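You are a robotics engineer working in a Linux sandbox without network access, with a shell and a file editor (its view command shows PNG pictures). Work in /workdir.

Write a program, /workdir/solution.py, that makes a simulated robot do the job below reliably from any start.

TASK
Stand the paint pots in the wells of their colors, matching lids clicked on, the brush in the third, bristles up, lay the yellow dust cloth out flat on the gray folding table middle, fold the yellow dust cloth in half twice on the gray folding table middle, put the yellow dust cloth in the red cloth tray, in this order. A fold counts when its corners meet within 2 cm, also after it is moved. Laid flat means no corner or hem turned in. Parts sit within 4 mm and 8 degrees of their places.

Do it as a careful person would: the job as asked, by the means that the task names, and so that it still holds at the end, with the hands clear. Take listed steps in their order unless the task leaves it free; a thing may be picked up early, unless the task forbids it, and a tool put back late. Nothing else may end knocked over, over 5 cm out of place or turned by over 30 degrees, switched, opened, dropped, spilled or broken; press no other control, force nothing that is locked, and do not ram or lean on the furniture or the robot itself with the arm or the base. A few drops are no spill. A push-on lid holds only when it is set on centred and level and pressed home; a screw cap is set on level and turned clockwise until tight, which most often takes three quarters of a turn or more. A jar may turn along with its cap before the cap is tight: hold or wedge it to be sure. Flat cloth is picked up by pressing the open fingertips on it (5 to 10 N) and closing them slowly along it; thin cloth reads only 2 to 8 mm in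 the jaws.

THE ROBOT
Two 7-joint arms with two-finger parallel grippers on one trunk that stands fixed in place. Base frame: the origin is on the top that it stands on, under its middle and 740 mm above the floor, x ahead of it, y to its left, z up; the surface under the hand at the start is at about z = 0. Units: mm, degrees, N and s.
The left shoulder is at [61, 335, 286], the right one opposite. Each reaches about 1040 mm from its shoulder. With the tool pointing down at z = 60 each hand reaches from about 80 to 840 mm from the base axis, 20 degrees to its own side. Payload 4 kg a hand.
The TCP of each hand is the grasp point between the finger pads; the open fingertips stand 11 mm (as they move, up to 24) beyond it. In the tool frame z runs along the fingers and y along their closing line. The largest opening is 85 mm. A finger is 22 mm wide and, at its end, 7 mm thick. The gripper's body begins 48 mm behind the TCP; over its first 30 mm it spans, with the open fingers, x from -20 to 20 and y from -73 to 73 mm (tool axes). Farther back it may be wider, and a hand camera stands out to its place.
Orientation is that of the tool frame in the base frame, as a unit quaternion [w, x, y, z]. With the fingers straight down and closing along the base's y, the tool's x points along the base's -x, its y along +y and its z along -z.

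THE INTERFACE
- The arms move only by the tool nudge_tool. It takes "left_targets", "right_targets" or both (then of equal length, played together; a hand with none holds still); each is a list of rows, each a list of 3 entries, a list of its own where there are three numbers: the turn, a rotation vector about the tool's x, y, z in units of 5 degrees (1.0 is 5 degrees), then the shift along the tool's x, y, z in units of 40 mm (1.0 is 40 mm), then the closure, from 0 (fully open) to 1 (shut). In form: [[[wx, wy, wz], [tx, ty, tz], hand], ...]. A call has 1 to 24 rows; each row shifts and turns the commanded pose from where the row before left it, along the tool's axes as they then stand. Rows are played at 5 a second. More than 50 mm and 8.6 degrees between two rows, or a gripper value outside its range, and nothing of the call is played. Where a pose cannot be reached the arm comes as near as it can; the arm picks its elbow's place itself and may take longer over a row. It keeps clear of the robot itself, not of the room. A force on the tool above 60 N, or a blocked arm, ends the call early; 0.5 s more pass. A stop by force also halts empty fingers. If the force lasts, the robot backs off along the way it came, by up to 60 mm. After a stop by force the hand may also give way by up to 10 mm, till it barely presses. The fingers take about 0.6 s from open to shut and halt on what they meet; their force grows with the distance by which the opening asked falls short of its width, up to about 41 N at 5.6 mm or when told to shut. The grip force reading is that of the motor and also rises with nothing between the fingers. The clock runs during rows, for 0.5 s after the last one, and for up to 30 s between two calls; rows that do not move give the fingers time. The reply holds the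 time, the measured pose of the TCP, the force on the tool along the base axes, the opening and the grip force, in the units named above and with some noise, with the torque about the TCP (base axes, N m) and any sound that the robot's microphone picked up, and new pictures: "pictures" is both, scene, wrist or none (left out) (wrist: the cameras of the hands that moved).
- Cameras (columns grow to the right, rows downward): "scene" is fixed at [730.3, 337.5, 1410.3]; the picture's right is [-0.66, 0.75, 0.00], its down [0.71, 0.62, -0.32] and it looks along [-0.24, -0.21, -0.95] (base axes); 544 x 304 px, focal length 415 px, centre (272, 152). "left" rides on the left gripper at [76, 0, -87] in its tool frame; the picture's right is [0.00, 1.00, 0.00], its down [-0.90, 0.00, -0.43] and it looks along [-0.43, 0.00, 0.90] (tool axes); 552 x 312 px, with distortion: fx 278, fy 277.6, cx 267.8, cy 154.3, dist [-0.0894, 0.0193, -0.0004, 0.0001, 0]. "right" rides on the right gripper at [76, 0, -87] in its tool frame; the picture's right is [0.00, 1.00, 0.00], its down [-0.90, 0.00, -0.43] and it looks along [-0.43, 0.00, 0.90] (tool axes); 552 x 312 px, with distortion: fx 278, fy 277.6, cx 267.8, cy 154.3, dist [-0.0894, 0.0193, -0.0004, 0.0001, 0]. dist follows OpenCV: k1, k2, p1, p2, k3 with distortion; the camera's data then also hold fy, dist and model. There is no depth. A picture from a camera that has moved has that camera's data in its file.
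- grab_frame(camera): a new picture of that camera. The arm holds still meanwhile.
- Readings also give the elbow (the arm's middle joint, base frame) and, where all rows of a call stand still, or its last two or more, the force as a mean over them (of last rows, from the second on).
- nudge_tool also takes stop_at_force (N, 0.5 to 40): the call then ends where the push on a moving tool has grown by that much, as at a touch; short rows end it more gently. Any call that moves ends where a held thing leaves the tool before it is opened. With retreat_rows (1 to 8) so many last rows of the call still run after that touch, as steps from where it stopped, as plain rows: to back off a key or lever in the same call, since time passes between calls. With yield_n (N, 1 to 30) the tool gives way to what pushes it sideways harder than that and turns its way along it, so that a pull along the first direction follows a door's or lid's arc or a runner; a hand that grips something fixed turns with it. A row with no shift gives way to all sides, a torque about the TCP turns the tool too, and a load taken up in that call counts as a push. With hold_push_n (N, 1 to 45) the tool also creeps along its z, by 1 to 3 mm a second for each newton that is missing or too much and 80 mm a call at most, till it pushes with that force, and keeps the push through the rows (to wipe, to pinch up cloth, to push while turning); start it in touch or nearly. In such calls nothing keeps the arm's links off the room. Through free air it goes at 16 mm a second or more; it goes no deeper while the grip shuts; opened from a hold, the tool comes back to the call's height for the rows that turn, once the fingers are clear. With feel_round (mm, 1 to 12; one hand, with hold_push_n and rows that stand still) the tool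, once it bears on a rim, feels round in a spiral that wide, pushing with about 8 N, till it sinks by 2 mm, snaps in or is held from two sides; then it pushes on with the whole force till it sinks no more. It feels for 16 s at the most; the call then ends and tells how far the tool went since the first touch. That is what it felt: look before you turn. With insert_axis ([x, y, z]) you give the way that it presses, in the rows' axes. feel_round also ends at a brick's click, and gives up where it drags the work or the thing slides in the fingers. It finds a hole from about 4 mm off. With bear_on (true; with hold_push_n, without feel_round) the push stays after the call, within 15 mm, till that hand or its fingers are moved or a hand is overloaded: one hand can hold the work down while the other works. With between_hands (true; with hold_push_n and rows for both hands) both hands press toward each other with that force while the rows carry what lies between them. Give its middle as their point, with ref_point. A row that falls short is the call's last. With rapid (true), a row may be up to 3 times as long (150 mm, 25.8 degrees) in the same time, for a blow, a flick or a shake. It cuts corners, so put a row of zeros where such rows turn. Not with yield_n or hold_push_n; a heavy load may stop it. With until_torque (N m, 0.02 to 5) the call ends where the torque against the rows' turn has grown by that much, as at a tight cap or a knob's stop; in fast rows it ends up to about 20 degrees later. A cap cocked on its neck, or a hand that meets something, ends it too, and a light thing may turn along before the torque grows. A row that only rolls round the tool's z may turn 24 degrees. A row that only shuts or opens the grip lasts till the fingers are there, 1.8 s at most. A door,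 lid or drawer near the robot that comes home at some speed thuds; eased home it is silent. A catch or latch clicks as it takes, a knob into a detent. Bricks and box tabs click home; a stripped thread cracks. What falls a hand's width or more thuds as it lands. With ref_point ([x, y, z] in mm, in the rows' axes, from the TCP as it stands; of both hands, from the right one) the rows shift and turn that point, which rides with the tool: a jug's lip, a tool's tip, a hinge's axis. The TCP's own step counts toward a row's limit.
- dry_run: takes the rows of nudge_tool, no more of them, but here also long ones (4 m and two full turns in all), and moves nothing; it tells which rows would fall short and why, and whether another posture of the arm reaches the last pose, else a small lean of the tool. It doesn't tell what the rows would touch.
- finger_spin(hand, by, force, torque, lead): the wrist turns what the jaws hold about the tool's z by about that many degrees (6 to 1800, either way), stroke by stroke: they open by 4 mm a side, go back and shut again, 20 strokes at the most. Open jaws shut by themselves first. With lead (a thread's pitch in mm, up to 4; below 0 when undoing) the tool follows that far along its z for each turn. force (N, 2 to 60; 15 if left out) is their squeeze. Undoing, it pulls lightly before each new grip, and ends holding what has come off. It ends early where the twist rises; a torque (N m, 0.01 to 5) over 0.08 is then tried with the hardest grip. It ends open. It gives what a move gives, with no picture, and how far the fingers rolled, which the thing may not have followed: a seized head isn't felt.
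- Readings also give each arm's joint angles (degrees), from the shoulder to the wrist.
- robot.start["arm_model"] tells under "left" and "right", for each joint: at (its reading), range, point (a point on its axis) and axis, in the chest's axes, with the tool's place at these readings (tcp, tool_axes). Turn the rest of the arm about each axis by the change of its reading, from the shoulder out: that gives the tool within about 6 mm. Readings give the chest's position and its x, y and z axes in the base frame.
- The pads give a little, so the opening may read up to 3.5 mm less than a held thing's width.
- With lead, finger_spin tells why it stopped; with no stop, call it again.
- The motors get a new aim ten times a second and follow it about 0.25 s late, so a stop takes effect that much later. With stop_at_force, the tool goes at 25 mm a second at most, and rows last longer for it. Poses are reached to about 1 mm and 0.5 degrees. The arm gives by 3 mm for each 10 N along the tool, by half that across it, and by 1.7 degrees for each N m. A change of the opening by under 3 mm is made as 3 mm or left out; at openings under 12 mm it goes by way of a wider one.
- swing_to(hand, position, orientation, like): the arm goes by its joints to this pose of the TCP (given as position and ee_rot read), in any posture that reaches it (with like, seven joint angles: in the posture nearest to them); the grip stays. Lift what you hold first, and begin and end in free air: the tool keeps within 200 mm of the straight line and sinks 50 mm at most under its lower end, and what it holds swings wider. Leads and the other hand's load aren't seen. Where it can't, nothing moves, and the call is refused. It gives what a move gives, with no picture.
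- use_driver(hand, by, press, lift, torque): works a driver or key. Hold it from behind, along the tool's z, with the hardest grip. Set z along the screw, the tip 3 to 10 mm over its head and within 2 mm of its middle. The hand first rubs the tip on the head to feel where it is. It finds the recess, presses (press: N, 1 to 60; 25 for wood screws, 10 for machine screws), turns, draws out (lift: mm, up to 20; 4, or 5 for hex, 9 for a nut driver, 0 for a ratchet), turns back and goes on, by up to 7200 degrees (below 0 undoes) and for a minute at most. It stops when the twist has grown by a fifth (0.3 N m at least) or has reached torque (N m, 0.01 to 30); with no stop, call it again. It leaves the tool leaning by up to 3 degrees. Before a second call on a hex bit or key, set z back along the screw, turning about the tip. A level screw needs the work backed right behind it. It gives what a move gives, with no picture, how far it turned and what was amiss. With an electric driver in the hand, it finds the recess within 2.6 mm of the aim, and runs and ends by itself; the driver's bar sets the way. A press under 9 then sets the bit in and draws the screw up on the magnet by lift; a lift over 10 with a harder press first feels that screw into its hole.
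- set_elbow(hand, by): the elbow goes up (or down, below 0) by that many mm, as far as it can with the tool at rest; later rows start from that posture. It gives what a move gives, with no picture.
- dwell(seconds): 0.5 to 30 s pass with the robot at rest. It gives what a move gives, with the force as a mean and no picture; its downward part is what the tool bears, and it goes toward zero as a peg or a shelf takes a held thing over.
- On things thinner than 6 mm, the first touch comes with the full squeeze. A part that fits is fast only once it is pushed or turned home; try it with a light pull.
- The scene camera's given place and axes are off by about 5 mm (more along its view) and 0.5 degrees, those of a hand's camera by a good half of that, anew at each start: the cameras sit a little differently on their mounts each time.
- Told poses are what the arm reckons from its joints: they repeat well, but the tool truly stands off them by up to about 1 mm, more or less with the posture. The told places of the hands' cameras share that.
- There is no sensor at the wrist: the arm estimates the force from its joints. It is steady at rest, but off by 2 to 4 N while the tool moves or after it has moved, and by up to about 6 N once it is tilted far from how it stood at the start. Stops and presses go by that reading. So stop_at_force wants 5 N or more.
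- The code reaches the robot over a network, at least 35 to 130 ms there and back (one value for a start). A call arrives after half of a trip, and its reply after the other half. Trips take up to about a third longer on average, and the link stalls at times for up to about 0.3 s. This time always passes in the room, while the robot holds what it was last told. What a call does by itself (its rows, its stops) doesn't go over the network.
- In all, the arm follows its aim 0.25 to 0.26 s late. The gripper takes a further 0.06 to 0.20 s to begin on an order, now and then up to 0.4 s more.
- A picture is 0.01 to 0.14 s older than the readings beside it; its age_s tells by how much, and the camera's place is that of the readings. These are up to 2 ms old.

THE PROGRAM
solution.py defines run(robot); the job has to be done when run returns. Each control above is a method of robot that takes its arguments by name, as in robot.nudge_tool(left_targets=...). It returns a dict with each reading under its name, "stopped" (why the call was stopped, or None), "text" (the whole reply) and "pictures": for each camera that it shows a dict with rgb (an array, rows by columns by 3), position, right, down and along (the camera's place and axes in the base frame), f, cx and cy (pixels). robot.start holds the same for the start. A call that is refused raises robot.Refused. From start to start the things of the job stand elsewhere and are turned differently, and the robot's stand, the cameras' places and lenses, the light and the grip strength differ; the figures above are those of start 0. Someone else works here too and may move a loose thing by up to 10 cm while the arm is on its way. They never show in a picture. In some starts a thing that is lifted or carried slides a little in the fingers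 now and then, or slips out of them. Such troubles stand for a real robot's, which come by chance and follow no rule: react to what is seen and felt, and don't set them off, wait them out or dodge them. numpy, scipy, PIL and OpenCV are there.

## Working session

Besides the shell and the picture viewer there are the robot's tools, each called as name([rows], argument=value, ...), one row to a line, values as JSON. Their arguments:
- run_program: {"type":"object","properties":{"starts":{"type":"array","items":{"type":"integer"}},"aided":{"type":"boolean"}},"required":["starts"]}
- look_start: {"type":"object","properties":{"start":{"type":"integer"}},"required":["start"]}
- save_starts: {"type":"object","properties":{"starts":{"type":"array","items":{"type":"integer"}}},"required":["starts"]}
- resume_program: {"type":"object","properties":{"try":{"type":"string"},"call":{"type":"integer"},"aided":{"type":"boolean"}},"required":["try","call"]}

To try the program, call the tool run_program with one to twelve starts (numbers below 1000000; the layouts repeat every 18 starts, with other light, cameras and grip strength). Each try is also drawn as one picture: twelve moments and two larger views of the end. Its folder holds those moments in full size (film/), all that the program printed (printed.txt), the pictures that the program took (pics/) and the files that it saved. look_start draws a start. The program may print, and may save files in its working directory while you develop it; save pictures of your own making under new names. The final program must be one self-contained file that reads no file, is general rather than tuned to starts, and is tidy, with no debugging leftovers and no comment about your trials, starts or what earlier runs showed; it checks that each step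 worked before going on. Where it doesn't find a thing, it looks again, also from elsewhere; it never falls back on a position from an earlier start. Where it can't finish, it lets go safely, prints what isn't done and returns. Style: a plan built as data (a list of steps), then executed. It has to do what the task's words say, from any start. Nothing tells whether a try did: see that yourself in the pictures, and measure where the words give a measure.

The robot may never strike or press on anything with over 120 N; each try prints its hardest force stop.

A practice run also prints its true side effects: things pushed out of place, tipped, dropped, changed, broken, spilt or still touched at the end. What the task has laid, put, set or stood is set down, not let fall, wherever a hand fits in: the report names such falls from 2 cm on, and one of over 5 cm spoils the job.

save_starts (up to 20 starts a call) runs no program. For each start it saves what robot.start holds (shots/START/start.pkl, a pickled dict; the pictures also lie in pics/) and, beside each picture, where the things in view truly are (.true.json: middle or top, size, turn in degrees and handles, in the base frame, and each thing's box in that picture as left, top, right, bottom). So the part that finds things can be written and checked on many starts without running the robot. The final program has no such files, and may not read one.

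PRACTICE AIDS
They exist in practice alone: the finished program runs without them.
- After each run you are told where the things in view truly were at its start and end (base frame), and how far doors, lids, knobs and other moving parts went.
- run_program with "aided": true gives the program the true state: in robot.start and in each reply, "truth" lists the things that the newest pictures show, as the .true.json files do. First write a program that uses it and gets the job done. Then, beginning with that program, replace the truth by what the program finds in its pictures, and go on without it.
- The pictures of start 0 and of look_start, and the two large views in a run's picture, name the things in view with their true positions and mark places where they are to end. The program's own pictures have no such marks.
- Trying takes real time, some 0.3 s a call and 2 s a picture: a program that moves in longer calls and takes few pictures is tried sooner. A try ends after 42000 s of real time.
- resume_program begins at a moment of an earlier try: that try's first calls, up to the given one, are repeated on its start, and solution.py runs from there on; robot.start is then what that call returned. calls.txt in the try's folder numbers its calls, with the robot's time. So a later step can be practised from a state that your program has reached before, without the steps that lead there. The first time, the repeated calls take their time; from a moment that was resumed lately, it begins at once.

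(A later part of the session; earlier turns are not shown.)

```bash
cd /workdir && cat src/g_cloth.py
```

```text
# ---------------------------------------------------------------- handling the cloth
# Most moves with the cloth are of one kind: pinch it, let it hang, glide it onto the table and let go.
# Held by two corners it spreads out. Held by the ends of its middle line it falls in half, corner on corner.

MIDDLE_SIZE = 400.0
ROBOT_BLOCKS = [block((0, 0), (0, 0), 50, 60), block((0, 0), (42, 0), 32, 110),
                block((61, 335), (61, 335), 54, 300), block((61, -335), (61, -335), 54, 300)]


@dataclasses.dataclass
class Grip:
    """A place to pinch: the fingers close along the heading, give or take the play in degrees."""
    xy: np.ndarray
    heading: float
    opening: float
    play: float = 0.0
    height: float = 2.0
    upright: float = 12.0       # the lean that costs one
    slant: float = None         # at a corner: from the heading to the line that halves the corner


@dataclasses.dataclass
class Hold:
    """How the cloth hangs from its grips, and how it is to lie behind them when it has landed."""
    grips: list
    span: float                 # between the hands
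    drop: float                 # from the fingertips down to the hem
    lead: float                 # of the cloth ahead of the hands
    width: float
    body: float = None          # held by an edge or a corner: the heading from there into the cloth
    lean: tuple = (0.0,)        # of the fingers, in the last keys
    strict: float = 12.0        # the miss of that lean that costs one
    bias: float = 0.0           # of the pinches, forward
    stray: float = 25.0         # the cost of landing wholly outside the table's middle
    nearest: float = 0.0        # the least x that is sought for the middle of the landed cloth
    then: object = None         # from a flight to the holds that may come next, the likeliest first
    after: object = None        # from a flight to the further cost of how it leaves the cloth

    @property
    def length(self):
        return self.drop + self.lead

    @property
    def glide(self):
        """Rows of distance ahead and height of the fingertips that lay the cloth out behind them, hem first."""
        drop = self.drop
        return np.array([(0, drop + 18), (70, drop - 22), (drop / 2 + 58, drop / 2), (drop + 14, 32), (drop + 36, 18)])


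class Lay(Hold):
    """A hold by an edge. Its glide ends straight down, so that the held hem lands ahead, and with a stroke onward."""
    OVER, SLANT, PULL, LEAN = 28.0, -4.0, 2.8, 28.0

    @property
    def length(self):
        return self.drop + self.lead + 20

    @property
    def glide(self):
        drop, end = self.drop, self.drop + 32
        return np.vstack([super().glide[:3], (drop + 10, self.OVER + 16), (end, self.OVER),
                          (end + self.SLANT, 10), (end + self.SLANT, 5), (end + 35, 5)])


@dataclasses.dataclass
class Flight:
    """A planned move: each hand's grip and its keys from the pinch on, and how the cloth lands."""
    cost: float
    hold: Hold
    grips: dict
    keys: dict
    course: float
    shape: np.ndarray           # the landed cloth's corners, the two by the hands first

    def part(self, first, last=None):
        return [keys[first:last] for keys in self.keys.values()]


class ClothHandler:
    """Plans and makes single moves with the cloth."""

    def __init__(self, scene):
        self.scene, self.body = scene, scene.body

    # ------------------------------------------------------------ planning

    @staticmethod
    def pinch_ways(hand, grip):
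        """The ways down onto a grip, with their costs."""
        ways, costs = [], []
        for turn in (0.0, -grip.play, grip.play)[:3 if grip.play else 1]:
            for yaw in hand.yaws(grip.xy, grip.heading + 90 + turn):
                for lean in (0, -4, 4, -10, 10, -20, 20):
                    low = tip_pose(grip.xy + heading(yaw) * lean * 0.4, grip.height + abs(lean) * 0.17, yaw,
                                   heading(yaw) * lean, grip.opening)
                    ways.append([moved(low, dz=SAFE_HEIGHT), moved(low, dz=40), low])
                    costs.append((turn / 15) ** 2 + (lean / grip.upright) ** 2)
        return np.array(ways), np.array(costs)

    def pinches(self, grips, keep=3):
        """The cheapest ways to take the grips, no two alike in their wrists' turns: (cost, {hand: (grip, pose)})."""
        body, found = self.body, []
        for hands in itertools.permutations(body.hands):
            options = [self.pinch_ways(hand, grip) for hand, grip in zip(hands, grips)]
            options += [(np.array([[body.rest_pose(hands[1])] * 3]), 0.0)] * (2 - len(grips))
            trials = [Rehearsal(hand, ways, body.blocks(), steps=1) for hand, (ways, _) in zip(hands, options)]
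            costs = [trial.cost + extra for trial, (_, extra) in zip(trials, options)]
            picks = np.array(list(itertools.product(*[np.argsort(cost)[:10] for cost in costs])))
            gaps = gap_between(trials[0].balls[picks[:, 0]], COARSE_RADII, trials[1].balls[picks[:, 1]], COARSE_RADII)
            total = sum(cost[pick] for cost, pick in zip(costs, picks.T)) + 2 * squeeze(gaps.min(1), 10, 45)
            seen = []
            for i in np.argsort(total):
                lows = np.array([trial.ways[pick, -1] for trial, pick in zip(trials, picks[i])])
                if total[i] < FORBIDDEN and all(abs(lows[:, 3] - other).max() > 90 for other in seen):
                    seen.append(lows[:, 3])
                    found.append((float(total[i]), dict(zip(hands, zip(grips, lows)))))
        return sorted(found, key=lambda option: option[0])[:keep]

    def ease(self, grips):
        """The cost of taking these grips."""
        return min([FORBIDDEN] + [cost for cost, _ in self.pinches(grips, 1)])

    def outside(self, corners):
        """The share of a rectangle that lies outside the table's middle."""
        u, v = (share.reshape(-1, 1) for share in np.meshgrid(*[np.linspace(0.03, 0.97, 12)] * 2))
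        points = corners[..., :1, :] + u * (corners[..., 1:2, :] - corners[..., :1, :]) \
            + v * (corners[..., 3:, :] - corners[..., :1, :])
        return np.clip((abs(points - self.scene.middle).max(-1) - MIDDLE_SIZE / 2) / 24 + 0.5, 0, 1).mean(-1)

    def room(self, points):
        """How far these places on the table are from the robot and from all that stands there."""
        tray = self.scene.tray
        beside = (abs(spun(points - tray.xy, -tray.yaw)) - (tray.LENGTH / 2, tray.WIDTH / 2)).max(-1)
        return np.minimum(plan_gap(points, np.array(ROBOT_BLOCKS + self.body.things())).min(-1), beside)

    def landings(self, hold):
        """Places to land the cloth on: rows of cost, the hands' last x and y, and their course; and the cloth's corners."""
        shifts = np.array([(x, y) for x in range(-40, 161, 20) for y in range(-120, 121, 30)], float)
        centres = np.maximum(self.scene.middle, (hold.nearest, -math.inf)) + shifts
        along, aside = np.linspace(20 - hold.glide[-1, 0], hold.lead + 6, 21), np.linspace(-0.5, 0.5, 17) * hold.width
        swept = np.array([*itertools.product(along, aside[::8]), *itertools.product(along[::10], aside)])
        rows, corners = [], []
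        for course in range(-180, 180, 15):
            ends = centres + heading(course) * (hold.length / 2 - hold.lead)
            shapes = centres[:, None] + rectangle((0, 0), course, hold.length, hold.width)
            cost = hold.stray * self.outside(shapes) + (shifts ** 2).sum(1) / 130 ** 2 \
                + 2 * squeeze(self.room(ends[:, None] + spun(swept, course)).min(1), 4, 25)
            best = np.argsort(cost)[[0, 1, 2, 4, 7, 11, 17, 25]]
            rows.append(np.c_[cost[best], ends[best], np.full(len(best), course)]), corners.append(shapes[best])
        rows, corners = np.vstack(rows), np.vstack(corners)
        return rows[rows[:, 0] < FORBIDDEN], corners[rows[:, 0] < FORBIDDEN]

    @staticmethod
    def ways(hold, taken, ends, courses):
        """For each landing, each hand's keys from the pinch to the end of the glide, and how far the cloth turns."""
        glide, places = hold.glide, np.array([grip.xy for grip, _ in taken.values()])
        centre = places.mean(0)
        line = bearing(places[0] - places[-1]) if len(places) == 2 else hold.body + 90
        if hold.body is None:
            turns = wrap(courses - line - 90, 180)
        else:
            ahead = line + 90 + 180 * (abs(wrap(line + 90 - hold.body)) < 90)
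            turns = wrap(courses - ahead)
        onward, before = (np.array([heading(angle) for angle in angles]) for angles in (courses, courses - turns))
        shares = np.r_[0, 0, 0.33, 0.67, [1] * (1 + len(glide))]
        ways = {}
        for (hand, (grip, low)), side in zip(taken.items(), (1, -1) if len(places) == 2 else (0,)):
            half = np.array([[heading(line + turn * share) * side for share in shares] for turn in turns])
            keys = np.zeros(half.shape[:2] + (7,))
            keys[:, :, :2] = centre + (ends - onward * glide[-1, 0] - centre)[:, None] * shares[:, None] + half * hold.span / 2
            keys[:, 5:, :2] += onward[:, None] * glide[:, :1]
            keys[:, 0, :2] = grip.xy
            keys[:, :, 2] = np.r_[max(min(110.0, hold.drop / 2), tip_of(low)[2]), [hold.drop + 45] * 4, glide[:, 1]]
            twist = 0.0
            if grip.slant is not None:
                twist = wrap(bearing(-heading(line) * side - heading(ahead)) - grip.heading - grip.slant)
            keys[:, :, 3] = low[3] + turns[:, None] * shares + twist * np.r_[0, 0.5, [1] * (3 + len(glide))]
            ways[hand] = keys
        wishes = onward[:, None] * np.r_[[0] * (len(shares) - len(hold.lean)), hold.lean][:, None]
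        leans = easy_leans({hand: keys[:, :, :3].reshape(-1, 3) for hand, keys in ways.items()}, wishes.reshape(-1, 2))
        for hand, (grip, low) in taken.items():
            keys = ways[hand]
            keys[:, :, 4:6] = leans[hand].reshape(wishes.shape)
            keys[:, 0, 4:6] = (keys[:, 0, 4:6] + low[4:6]) / 2
            ways[hand] = np.concatenate([np.tile(low, (len(turns), 1, 1)), by_tips(keys)], 1)
            ways[hand][:, :2, :2] += before[:, None] * hold.bias
        return ways, turns

    def flights(self, hold):
        """The flights that can be made with a hold, the easiest first."""
        pinches = self.pinches(hold.grips)
        rows, shapes = self.landings(hold) if pinches else ((), ())
        flights = []
        for cost, taken in pinches if len(rows) else ():
            ways, turns = self.ways(hold, taken, rows[:, 1:3], rows[:, 3])
            total = cost + rows[:, 0] + (turns / 120) ** 2
            easy, onward = np.ones(len(rows), bool), np.array([heading(course) for course in rows[:, 3]])
            for hand, keys in ways.items():
                leans = (keys[:, -len(hold.lean):, 4:6] * onward[:, None]).sum(2)
                total += (((leans - hold.lean) / hold.strict) ** 2).mean(1)
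                azimuth = np.degrees(np.arctan2(*(keys[:, :, 1::-1] - hand.model.shoulder[1::-1]).transpose(2, 0, 1)))
                easy &= abs(keys[:, :, 3] - azimuth).max(1) < 185
            picks = np.flatnonzero(easy)[np.argsort(total[easy])[:48]]
            strains = self.body.rate({hand: keys[picks] for hand, keys in ways.items()}) if len(picks) else ()
            flights += [(Flight(total[i] + strain, hold, {hand: grip for hand, (grip, _) in taken.items()},
                                {hand: keys[i] for hand, keys in ways.items()}, rows[i, 3], shapes[i]), strain)
                        for i, strain in zip(picks, strains)]
        flights.sort(key=lambda pair: pair[0].cost)
        for flight, strain in flights[:3] if flights and flights[0][0].cost >= FORBIDDEN else ():
            eased, flight.keys = self.body.polish(flight.keys, np.r_[[0.02] * (len(hold.glide) + 4), 0.1, 0.3])
            flight.cost += eased - strain
        return sorted((flight for flight, _ in flights if flight.cost < FORBIDDEN), key=lambda flight: flight.cost)

    def plan(self, hold):
        """The best flight for a hold, with a view to the move that is to follow it; or None."""
        tried = []
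        for flight in self.flights(hold):
            if flight.cost >= min([FORBIDDEN] + [other.cost - 0.3 for other in tried]) or len(tried) == 16:
                break
            if all(abs(flight.shape - other.shape).max() > 45 for other in tried):
                flight.cost += hold.after(flight) if hold.after else 0
                if hold.then:
                    flight.cost += min(FORBIDDEN / 2, max(self.ease(following.grips) for following in hold.then(flight)))
                tried.append(flight)
        tried.sort(key=lambda flight: flight.cost)
        for flight in tried[:4]:
            if not hold.then or flight.cost < FORBIDDEN / 2 and self.flights(hold.then(flight)[0]):
                return flight
            flight.cost = max(flight.cost, FORBIDDEN / 2)
        return tried[0] if tried else None

    # ------------------------------------------------------------ moving

    def hover(self, lows):
        """Brings the fingertips just over these poses; a hand with none keeps out of the way."""
        body = self.body
        body.travel({hand: moved(lows[hand], dz=SAFE_HEIGHT) if hand in lows else body.rest_pose(hand) for hand in body.hands})
        body.play_out(Path(*lows).to(*[moved(low, dz=14) for low in lows.values()]))

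    def press(self, hands, force):
        """Sets the hovering fingertips on the cloth."""
        self.body.play_out(Path(*hands).up(-13, rows=2))
        self.body.play(Path(*hands).wait(4), hold_push_n=force)

    def slide_jaws(self, hands, openings, force, stroke=(0.0, 0.0)):
        """Opens or closes the fingers step by step while their tips stay pressed on the cloth."""
        path, step = Path(*hands), np.array(stroke) / len(openings)
        for opening in openings:
            path.to(*[moved(p, step, 0.6 * (tip_reach(opening) - tip_reach(p[6])), opening) for p in path.ends()])
        self.body.play(path.wait(2) if step.any() else path, hold_push_n=force)

    def pinch(self, flight, force):
        """Pinches the cloth up and lifts it a little; gives the thickness in each of the hold's grips."""
        hands, opening = list(flight.keys), flight.hold.grips[0].opening
        self.hover({hand: keys[0] for hand, keys in flight.keys.items()})
        self.press(hands, force)
        self.slide_jaws(hands, [*np.linspace(opening, 14, round(opening / 16))[1:], 0.0], force)
        self.body.play_out(Path(*hands).up(28, speed=60))
        return np.array([hand.opening for hand in hands])

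    def gather(self, flight, force):
        """Pinches up two layers. The crease goes first: the ridge that it raises runs on through both to the open side."""
        hands, opening = list(flight.keys), flight.hold.grips[0].opening
        self.hover({hand: keys[0] for hand, keys in flight.keys.items()})
        for hand in hands[::-1]:
            self.press([hand], force)
            self.slide_jaws([hand], np.linspace(opening, 24, round(opening / 17))[1:], force)
            self.mark('seed')
        self.slide_jaws(hands, (14, 0), force)
        self.body.play_out(Path(*hands).up(28, speed=60))
        return np.array([hand.opening for hand in hands])

    def mark(self, tag):
        pass

    def put_back(self, flight):
        """Undoes a pinch: the fingers draw the cloth flat again as they open."""
        hands, opening = list(flight.keys), flight.hold.grips[0].opening
        self.body.play_out(Path(*hands).up(-27, speed=60))
        self.body.play(Path(*hands).wait(2), hold_push_n=6)
        self.slide_jaws(hands, np.linspace(14, min(FULL_OPEN, opening + 2), round(opening / 14)), 6)
        self.body.play_out(Path(*hands).up(30, speed=90))

    def hang(self, flight):
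        """Lifts the pinched cloth and draws the hands apart, a hem till it is taut. The rest of the flight keeps that span."""
        hands, wide = list(flight.keys), [keys[2] for keys in flight.keys.values()]
        slack = max(0.0, flight.hold.span - apart(flight.hold.grips[0].xy, flight.hold.grips[-1].xy))
        line = unit((tip_of(wide[0]) - tip_of(wide[-1]))[:2])

        def widened(by):
            return [moved(p, side * line * by / 2) for p, side in zip(wide, (1, -1))]

        def tension():
            return float((hands[-1].force - hands[0].force)[:2] @ line / 2)

        self.body.play_out(Path(*hands).through(flight.part(1, 2), 130).through([[p] for p in widened(-slack)], 190).wait(1))
        if len(hands) < 2:
            return
        gain = 0.0
        if slack > 8 and self.body.play(Path(*hands).to(*wide, speed=14), stop_at_force=12):
            gain = apart(*[tip_of(hand.pose) for hand in hands]) - flight.hold.span - 8
        if isinstance(flight.hold, Lay):
            for gain in gain + np.arange(0, 21, 4):
                self.body.play_out(Path(*hands).to(*widened(gain)).wait(3))
                if tension() > Lay.PULL:
                    break
            log('EV taut', round(flight.hold.span + gain), round(tension(), 1))
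        first, second = flight.part(2)
        lines = (first - second)[:, :2] / np.linalg.norm((first - second)[:, :2], axis=1, keepdims=True)
        first[:, :2] += lines * gain / 2
        second[:, :2] -= lines * gain / 2

    def glide(self, flight):
        """Lets the pinched cloth hang, and lays it out behind the hands."""
        hands = list(flight.keys)
        self.hang(flight)
        self.body.play_out(Path(*hands).through(flight.part(2, 7), 190).wait(4))
        self.body.play_out(Path(*hands).through(flight.part(7, 9), 150).through(flight.part(9, 11), 90))

    def let_go(self, flight):
        """Lets go of a crease and draws the fingers off it."""
        path = Path(*flight.keys).grip(36, 2).wait(1)
        self.body.play_out(path.to(*[moved(p, heading(flight.course) * 40, 30) for p in path.ends()], speed=80).up(70))

    def set_down(self, flight):
        """Lands the held hem. The fingers open, pressed on it, as they stroke onward, and so draw the pinches flat."""
        hands, landed = list(flight.keys), [moved(keys[-2], dz=np.linalg.norm(keys[-2, 4:6]) * 0.17) for keys in flight.keys.values()]
        self.body.play_out(Path(*hands).through(flight.part(-3, -2), 60).to(*landed, speed=60).wait(1))
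        self.body.play(Path(*hands).wait(3), hold_push_n=7)
        self.slide_jaws(hands, np.linspace(12, 44, 5), 7, heading(flight.course) * np.diff(flight.hold.glide[-2:, 0]))
        self.body.play_out(Path(*hands).up(30, speed=90).up(70))

    def pat(self, spots, outward, height=2.0):
        """Presses a crease flat with the shut fingertips, spot after spot, with their broad side outward."""
        body, options = self.body, []
        for hand in body.hands:
            ways, costs = [], []
            for yaw, lean, aside in itertools.product(hand.yaws(spots[0], bearing(outward) + 90), (0, -10, 10, -20, 20), (0, -5, 5)):
                lows = [tip_pose(spot, height + abs(aside) * 0.19, yaw, outward * lean + across(outward) * aside)
                        for spot in (spots[0], spots[-1])]
                ways.append([moved(lows[0], dz=SAFE_HEIGHT), *lows, moved(lows[1], dz=SAFE_HEIGHT)])
                costs.append((lean / 14) ** 2 + (aside / 4) ** 2)
            costs = body.rate({hand: np.array(ways)}) + costs
            options.append((costs.min() + (hand is body.right), hand, ways[np.argmin(costs)]))
        cost, hand, way = min(options, key=lambda option: option[0])
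        if cost >= FORBIDDEN:
            for part in np.array_split(spots, 2) if len(spots) > 2 else ():
                self.pat(part, outward, height)
            return
        body.travel({other: way[0] if other is hand else body.rest_pose(other) for other in body.hands})
        path = Path(hand)
        for low in np.linspace(way[1], way[2], len(spots)):
            body.play_out(path.to(moved(low, dz=20)).to(moved(low, dz=3), speed=50))
            body.play(Path(hand).wait(5), hold_push_n=14)
            path = Path(hand).to(moved(low, dz=20))
        body.play_out(path.up(80))

    def drag(self, corners, goal):
        """Slides a folded cloth, with the open fingertips pressed on its middle, till its corners lie at the goal."""
        hand, start, end = self.body.left, corners.mean(0), goal.mean(0)
        diagonal = bearing(corners[3] - corners[1])
        shares, ways, costs = np.linspace(0, 1, 7), [], []
        least = wrap(bearing(goal[3] - goal[1]) - diagonal)
        for bow, late, yaw, lean, whole in itertools.product((0, 0.12, -0.1, -0.2), (0.0, 0.35), hand.yaws(start, diagonal, 45),
                                                             (0, -8, 8, -16, 16), (least, least + 360)[:1 + (least < -90)]):
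            places = start + np.outer(shares, end - start) + np.outer(np.sin(np.pi * shares ** 0.7), across(end - start) * bow)
            turns = whole * np.clip((shares - late) / 0.6, 0, 1)
            room = self.room(np.array([place + spun(corners - start, turn) for place, turn in zip(places, turns)]))
            ways.append([pose(place, 7 + abs(lean) * 0.17, yaw + turn, heading(yaw + turn) * lean, 80) for place, turn in zip(places, turns)])
            costs.append(abs(bow) * 8 + abs(lean) / 4 + late + abs(whole) / 90 + abs(wrap(yaw - diagonal - 90, 180)) / 20
                         + 3 * np.minimum(squeeze(room[1:].min(), 0, 30), 20))
        ways = by_tips(ways)
        costs = self.body.rate({hand: ways}) + costs
        if costs.min() >= FORBIDDEN:
            raise Trouble("no way to slide the cloth")
        way = ways[np.argmin(costs)]
        self.hover({hand: way[0]})
        self.press([hand], 9)
        self.body.play(Path(hand).through([way[1:] + np.eye(7)[2] * (hand.aim[2] - way[0, 2])], 90).wait(1), hold_push_n=9)
        self.body.play_out(Path(hand).up(30, speed=80).up(70))
```

```bash
cd /workdir && cat src/h_work.py
```

```text
# ---------------------------------------------------------------- the steps with the cloth
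# A folded cloth's outline is kept in one order. Folded once: an open corner, the two ends of the crease, the other open
# corner. Folded twice: the second crease's open end, the cloth's centre, the first crease's ends, the corners that meet.

HALF, QUARTER = np.array([274.0, 167.0]), np.array([168.0, 139.0])


def ordered(quad, like):
    """The corners of a four-sided figure in the order of those of a like one."""
    orders = [np.roll(quad[::step], shift, 0) for step in (1, -1) for shift in range(4)]
    return min(orders, key=lambda order: ((order - order.mean(0) - like + like.mean(0)) ** 2).sum())


class ClothWork:
    """Spreading, folding and stowing the cloth; each step ends with a look at what it has done."""
    BIAS = (0.0, 0.0)
    QUARTER_LIMITS = (12, 12, 10)
    GATHER = (85, 16, 16)
    SECOND_LEAN = (-12, -24, -34, -38, -38, -38, -38)
    OVERHANG, FACE_LEAN, TRAY_LEAN = 34.0, 70.0, 25.0

    def __init__(self, scene):
        self.scene, self.body, self.handler = scene, scene.body, ClothHandler(scene)
        self.near, self.corners, self.first_fold = None, None, None
        self.loose = None                                   # where the top layer of a folded cloth can be taken
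        self.misses = 0
        self.random = np.random.default_rng(0)

    def see(self, height, corners=None, z=2.0):
        """The cloth from above, whole if it can be had; it is sought all over the table if need be."""
        body, scene, yaw = self.body, self.scene, 0.0
        if corners is not None:
            self.near, yaw = corners.mean(0), np.clip(wrap(box_round(corners)[1] + 90, 180), -60, 60)
        if rows_between(body.right.aim, body.rest_pose(body.right)) > 0.5:
            body.travel({body.right: body.rest_pose(body.right)})
        spots, sheet = [spot[0] for spot in SURVEY + FURTHER], None
        for attempt in range(len(spots)):
            view = scene.look(self.near, height, yaw, ahead=0.17 * height)
            try:
                sheet = Sheet(view, self.near, z=z)
            except Trouble:
                self.near, height = np.array(spots[attempt], float), 500
                continue
            self.near = sheet.centre
            if sheet.whole or attempt >= 3:
                return sheet
            height, yaw = min(height + 50, 560), (yaw, 30, -30)[attempt]
        raise Trouble("the cloth was not found")

    # ------------------------------------------------------------ spreading

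    @staticmethod
    def corner_grip(corner, side):
        """The pinch near a corner that closes along its first or its second side."""
        along, turn = corner.sides[side], (1, -1)[side]
        angle = np.clip((corner.sides[1] - corner.sides[0]) % 360, 30, 90)
        depth = 30 + 12 / math.tan(math.radians(angle))
        return Grip(corner.xy + heading(along) * depth + heading(along + 90 * turn) * 12, along, 40, 15, slant=45 * turn)

    def edge_hold(self, grips, span, body):
        """The hold by two points of the cloth's edge. The wider they are apart, the less hangs below them."""
        length = min(np.prod(CLOTH) / (span + 29), CLOTH[0] + 10)
        return Lay(grips, span, length - 49, 30, max(span + 27, CLOTH[1] - 30), body, nearest=230,
                   lean=(Lay.LEAN / 2, Lay.LEAN, Lay.LEAN, Lay.LEAN, 0, 0), strict=6,
                   then=lambda flight: [self.first_hold(flight.shape)])

    def corner_holds(self, sheet, luck):
        """Ways to hang the cloth by a hem or by one corner, each with its promise, the most promising first."""
        holds = []
        for (worth, a, b, length), sides in itertools.product(sheet.hems(), ((1, 0), (0, 0), (1, 1))):
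            grips, askew = [self.corner_grip(a, sides[0]), self.corner_grip(b, sides[1])], sides != (1, 0)
            holds.append((worth * 0.45 ** askew, self.edge_hold(grips, length - 29 - 18 * askew, bearing(b.xy - a.xy) + 90)))
        for corner, side in itertools.product(sheet.corners()[:6], (0, 1)):
            grip = self.corner_grip(corner, side)
            holds.append((0.005 + 0.03 * corner.trust,
                          Lay([grip], 0, math.hypot(*CLOTH) - 45, 30, 200, grip.heading + grip.slant, stray=3, nearest=280)))
        if sheet.folded and self.loose is not None:
            holds = [(worth / (1 + (apart(np.mean([grip.xy for grip in hold.grips], 0), self.loose) / 45) ** 4), hold)
                     for worth, hold in holds]
        return sorted(((worth * self.random.uniform(luck, 1), hold) for worth, hold in holds), key=lambda pair: -pair[0])

    def spread(self, sheet, luck):
        """Lifts the cloth and lays it down anew; gives its corners as they are meant to lie, or None."""
        handler, least, flight = self.handler, math.inf, None
        for worth, hold in self.corner_holds(sheet, luck):
            doubt = -25 * math.log(worth + 1e-9)
            if doubt + 8 > least:
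                break
            option = handler.plan(hold)
            if option and doubt + option.cost < least:
                least, flight = doubt + option.cost, option
        if not flight:
            raise Trouble("no corner of the cloth can be reached")
        if handler.pinch(flight, 9).min() < 1.9:
            return handler.put_back(flight)
        handler.glide(flight)
        handler.set_down(flight)
        return flight.shape

    def lay_flat(self):
        scene, shape = self.scene, None
        scene.heap = []
        self.near = scene.middle + (40, -30) if self.near is None else self.near
        scene.tray.find(scene.look(scene.tray.xy, 400, -20, ahead=60))
        for attempt in range(12):
            sheet = self.see(480, shape)
            if sheet.fits(CLOTH, *((5.5, 10, 7.5) if attempt < 4 else (8, 12, 8))) and self.handler.outside(sheet.quad()) < 0.3:
                self.first_fold = self.handler.plan(self.first_hold(sheet.quad()))
                if self.first_fold and self.first_fold.cost < FORBIDDEN / 2:
                    return
            shape = self.spread(sheet, 1.0 if attempt < 2 and (shape is not None or not attempt) else 0.3)
        raise Trouble("the cloth does not come to lie flat")

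    # ------------------------------------------------------------ folding

    @staticmethod
    def middle_hold(a, b, length, opening, insets, **how):
        """The hold by the two ends of a line across the middle of a cloth of this length."""
        line = unit(b - a)
        grips = [Grip(xy, bearing(line) + 90, opening, upright=7) for xy in (a + line * insets[0], b - line * insets[1])]
        return Hold(grips, apart(a, b) - sum(insets) - 2, (length - opening) / 2, opening / 2 - 4, apart(a, b), **how)

    def first_hold(self, corners):
        """The hold by the middles of the long sides."""
        def second_holds(flight):
            half = flight.shape[[3, 0, 1, 2]]
            return [self.second_hold(spun(half - half.mean(0), turn) + half.mean(0) - (abs(turn) * 1.5, 0)) for turn in (0, -5, 5)]

        corners = np.roll(corners, -int(apart(corners[1], corners[2]) > apart(corners[0], corners[1])), 0)
        opening, inset = ((46, 14), (46, 17), (40, 14))[self.misses % 3]
        return self.middle_hold(corners[:2].mean(0), corners[2:].mean(0), CLOTH[0], opening, (inset, inset),
                                lean=(-15, -34, -38), bias=self.BIAS[0], then=second_holds)

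    def second_hold(self, half):
        """The hold by the middles of the open side and of the crease."""
        def turn_to_edge(flight):
            corners = self.landed_quarter(flight)
            return (wrap(120 - bearing(corners[3] - corners[1])) / 110) ** 2

        return self.middle_hold(half[[0, 3]].mean(0), half[1:3].mean(0), CLOTH[1], self.GATHER[0], (self.GATHER[1], 14),
                                lean=self.SECOND_LEAN, bias=self.BIAS[1], after=turn_to_edge)

    @staticmethod
    def landed_quarter(flight):
        open_end = flight.part(-1)[0][0]
        first = apart(open_end, flight.shape[0]) < apart(open_end, flight.shape[1])
        return flight.shape[[0, 1, 2, 3] if first else [1, 0, 3, 2]]

    def fold_once(self):
        flight = self.first_fold
        if self.handler.pinch(flight, 8).min() < 2.2:
            self.misses += 1
            self.handler.put_back(flight)
            raise Trouble("the middles of the cloth's sides could not be taken")
        self.handler.glide(flight)
        self.handler.let_go(flight)
        self.check_half(flight.shape[[3, 0, 1, 2]], 16)

    def check_half(self, corners, limit):
        sheet = self.see(360, corners)
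        self.corners = ordered(sheet.quad(), corners)
        self.loose = self.corners[[0, 3]].mean(0)
        if not sheet.fits(HALF, max(12, limit), 12, limit):
            raise Trouble("the first fold is not true")

    def press_crease(self):
        a, b = self.corners[1:3]
        line, outward = unit(b - a), unit(a + b - self.corners[0] - self.corners[3])
        self.handler.pat(np.linspace(a + line * 13, b - line * 13, 10) - outward * 7, outward)
        self.check_half(self.corners, 10)

    def take_both_layers(self):
        """Pinches the cloth that is folded once; the jaws' readings tell whether they hold both layers."""
        for _ in range(2):
            flight = self.handler.plan(self.second_hold(self.corners))
            if flight:
                held = self.handler.gather(flight, self.GATHER[2])
                if held.min() > 2.8 and held.max() < 9.5:
                    return flight
                self.handler.put_back(flight)
                self.check_half(self.corners, 30)
        raise Trouble("both layers of the cloth could not be taken")

    def fold_again(self):
        flight = self.take_both_layers()
        self.handler.glide(flight)
        self.handler.let_go(flight)
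        sheet = self.see(260, flight.shape, 3)
        self.corners = ordered(sheet.quad(), self.landed_quarter(flight))
        self.loose = self.corners[3]
        if not sheet.fits(QUARTER, *self.QUARTER_LIMITS):
            raise Trouble("the second fold is not true")

    # ------------------------------------------------------------ into the tray

    def slide_to_edge(self):
        """Slides the folded cloth till the corners that meet stand out over the table's left edge."""
        edge, shape = self.scene.middle[1] + HALF_TABLE[1], self.corners - self.corners[3]
        shape = spun(shape, 120 - bearing(-shape[1]))
        for short in (14, 0, 0, 0):
            goal = shape + (400, edge + self.OVERHANG - short)
            self.handler.drag(self.corners, goal)
            quad = ordered(self.see(260, goal, 3).quad(), goal)
            self.corners = spun(shape - shape[1], bearing(quad[0] - quad[1] + quad[3] - quad[2])
                                - bearing(shape[0] - shape[1] + shape[3] - shape[2])) + quad[1]
            if abs(self.corners[3, 1] - edge - self.OVERHANG) < 4:
                return
        raise Trouble("the cloth did not come to the table's edge")

    def tray_flight(self):
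        """The hand's keys from the grip on the corners that meet, over the table and down into the tray."""
        tray, corners, hand = self.scene.tray, self.corners, self.body.left
        outward = unit(corners[3] - corners[1])
        facing, edge = bearing(outward), self.scene.middle[1] + HALF_TABLE[1]
        grip = corners[3] - outward * (corners[3, 1] - edge - 11 * abs(outward[0]) - 4) / outward[1]
        drop, slant = apart(grip, corners[1]), wrap(facing - bearing(corners[3] - corners[2]))
        ways, costs = [], []
        for turn, side, hanging, landing in itertools.product(range(4), (-90, 90), (20, 32, 44), (self.TRAY_LEAN, 16)):
            yaw = tray.yaw + 90 * turn
            course = facing + wrap(yaw + slant - facing)
            ahead, slack = heading(course), (np.roll(tray.INSIDE, turn) - QUARTER) / 2
            end = tray.xy + ahead * (drop - math.hypot(*QUARTER) / 2) \
                - spun((slack - np.minimum(20, slack)) * np.sign(heading(slant)), yaw)
            rise = ((0, 4, self.FACE_LEAN), (5, 50, self.FACE_LEAN - 15), (50, 160, 40), (110, drop + 125, 20))
            glide = ((drop + 26, drop + 125, hanging), (drop + 26, drop + 50, hanging), (drop - 6, drop + 2, hanging),
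                     (drop / 2 - 16, drop / 2 + 4, (hanging + landing) / 2), (18, 38, landing), (0, 12, landing))
            ways.append([tip_pose(grip - outward * back, z, facing + side, -outward * lean) for back, z, lean in rise]
                        + [tip_pose(end - ahead * back, z, course + side, -ahead * lean) for back, z, lean in glide])
            costs.append(abs(hanging - 30) / 20 + (self.TRAY_LEAN - landing) / 2 + turn % 2)
        costs = self.body.rate({hand: np.array(ways)}) + costs
        if costs.min() >= FORBIDDEN:
            raise Trouble("no way into the tray")
        return np.array(ways[np.argmin(costs)]), outward

    def stow(self):
        body, hand, tray = self.body, self.body.left, self.scene.tray
        tray.find(self.scene.look(tray.xy, 400, -20, ahead=60))
        self.slide_to_edge()
        keys, outward = self.tray_flight()
        beside = moved(keys[0], outward * 55, opening=70)
        body.travel({hand: moved(beside, dz=135)})
        body.play_out(Path(hand).to(beside).to(moved(keys[0], opening=70), speed=70).wait(1))
        body.play_out(Path(hand).grip(14, 4).grip(0).wait(2))
        if hand.opening < 2.5:
            body.play_out(Path(hand).grip(70, 3).to(beside, speed=70).up(135))
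            raise Trouble("the fingers missed the folded cloth")
        body.play_out(Path(hand).through([keys[1:3]], 110).through([keys[3:5]], 190).through([keys[5:6]], 120).wait(5))
        body.play_out(Path(hand).through([keys[6:8]], 130).through([keys[8:]], 80).wait(1))
        axes, loose = axes_of(hand.aim), moved(hand.aim, opening=32)
        loose[:3] += axes[:, 1] * np.sign(axes[2, 1]) * 14
        body.play_out(Path(hand).to(loose, rows=3).wait(2))
        body.play_out(Path(hand).to(loose - np.r_[axes[:, 2] * 45, np.zeros(4)], speed=70).up(90))
        inside = rectangle(tray.xy, tray.yaw, *tray.INSIDE)
        if not self.see(280, inside, tray.FLOOR + 3).fits(QUARTER, 20, 20, 20):
            raise Trouble("the cloth does not lie folded in the tray")
```

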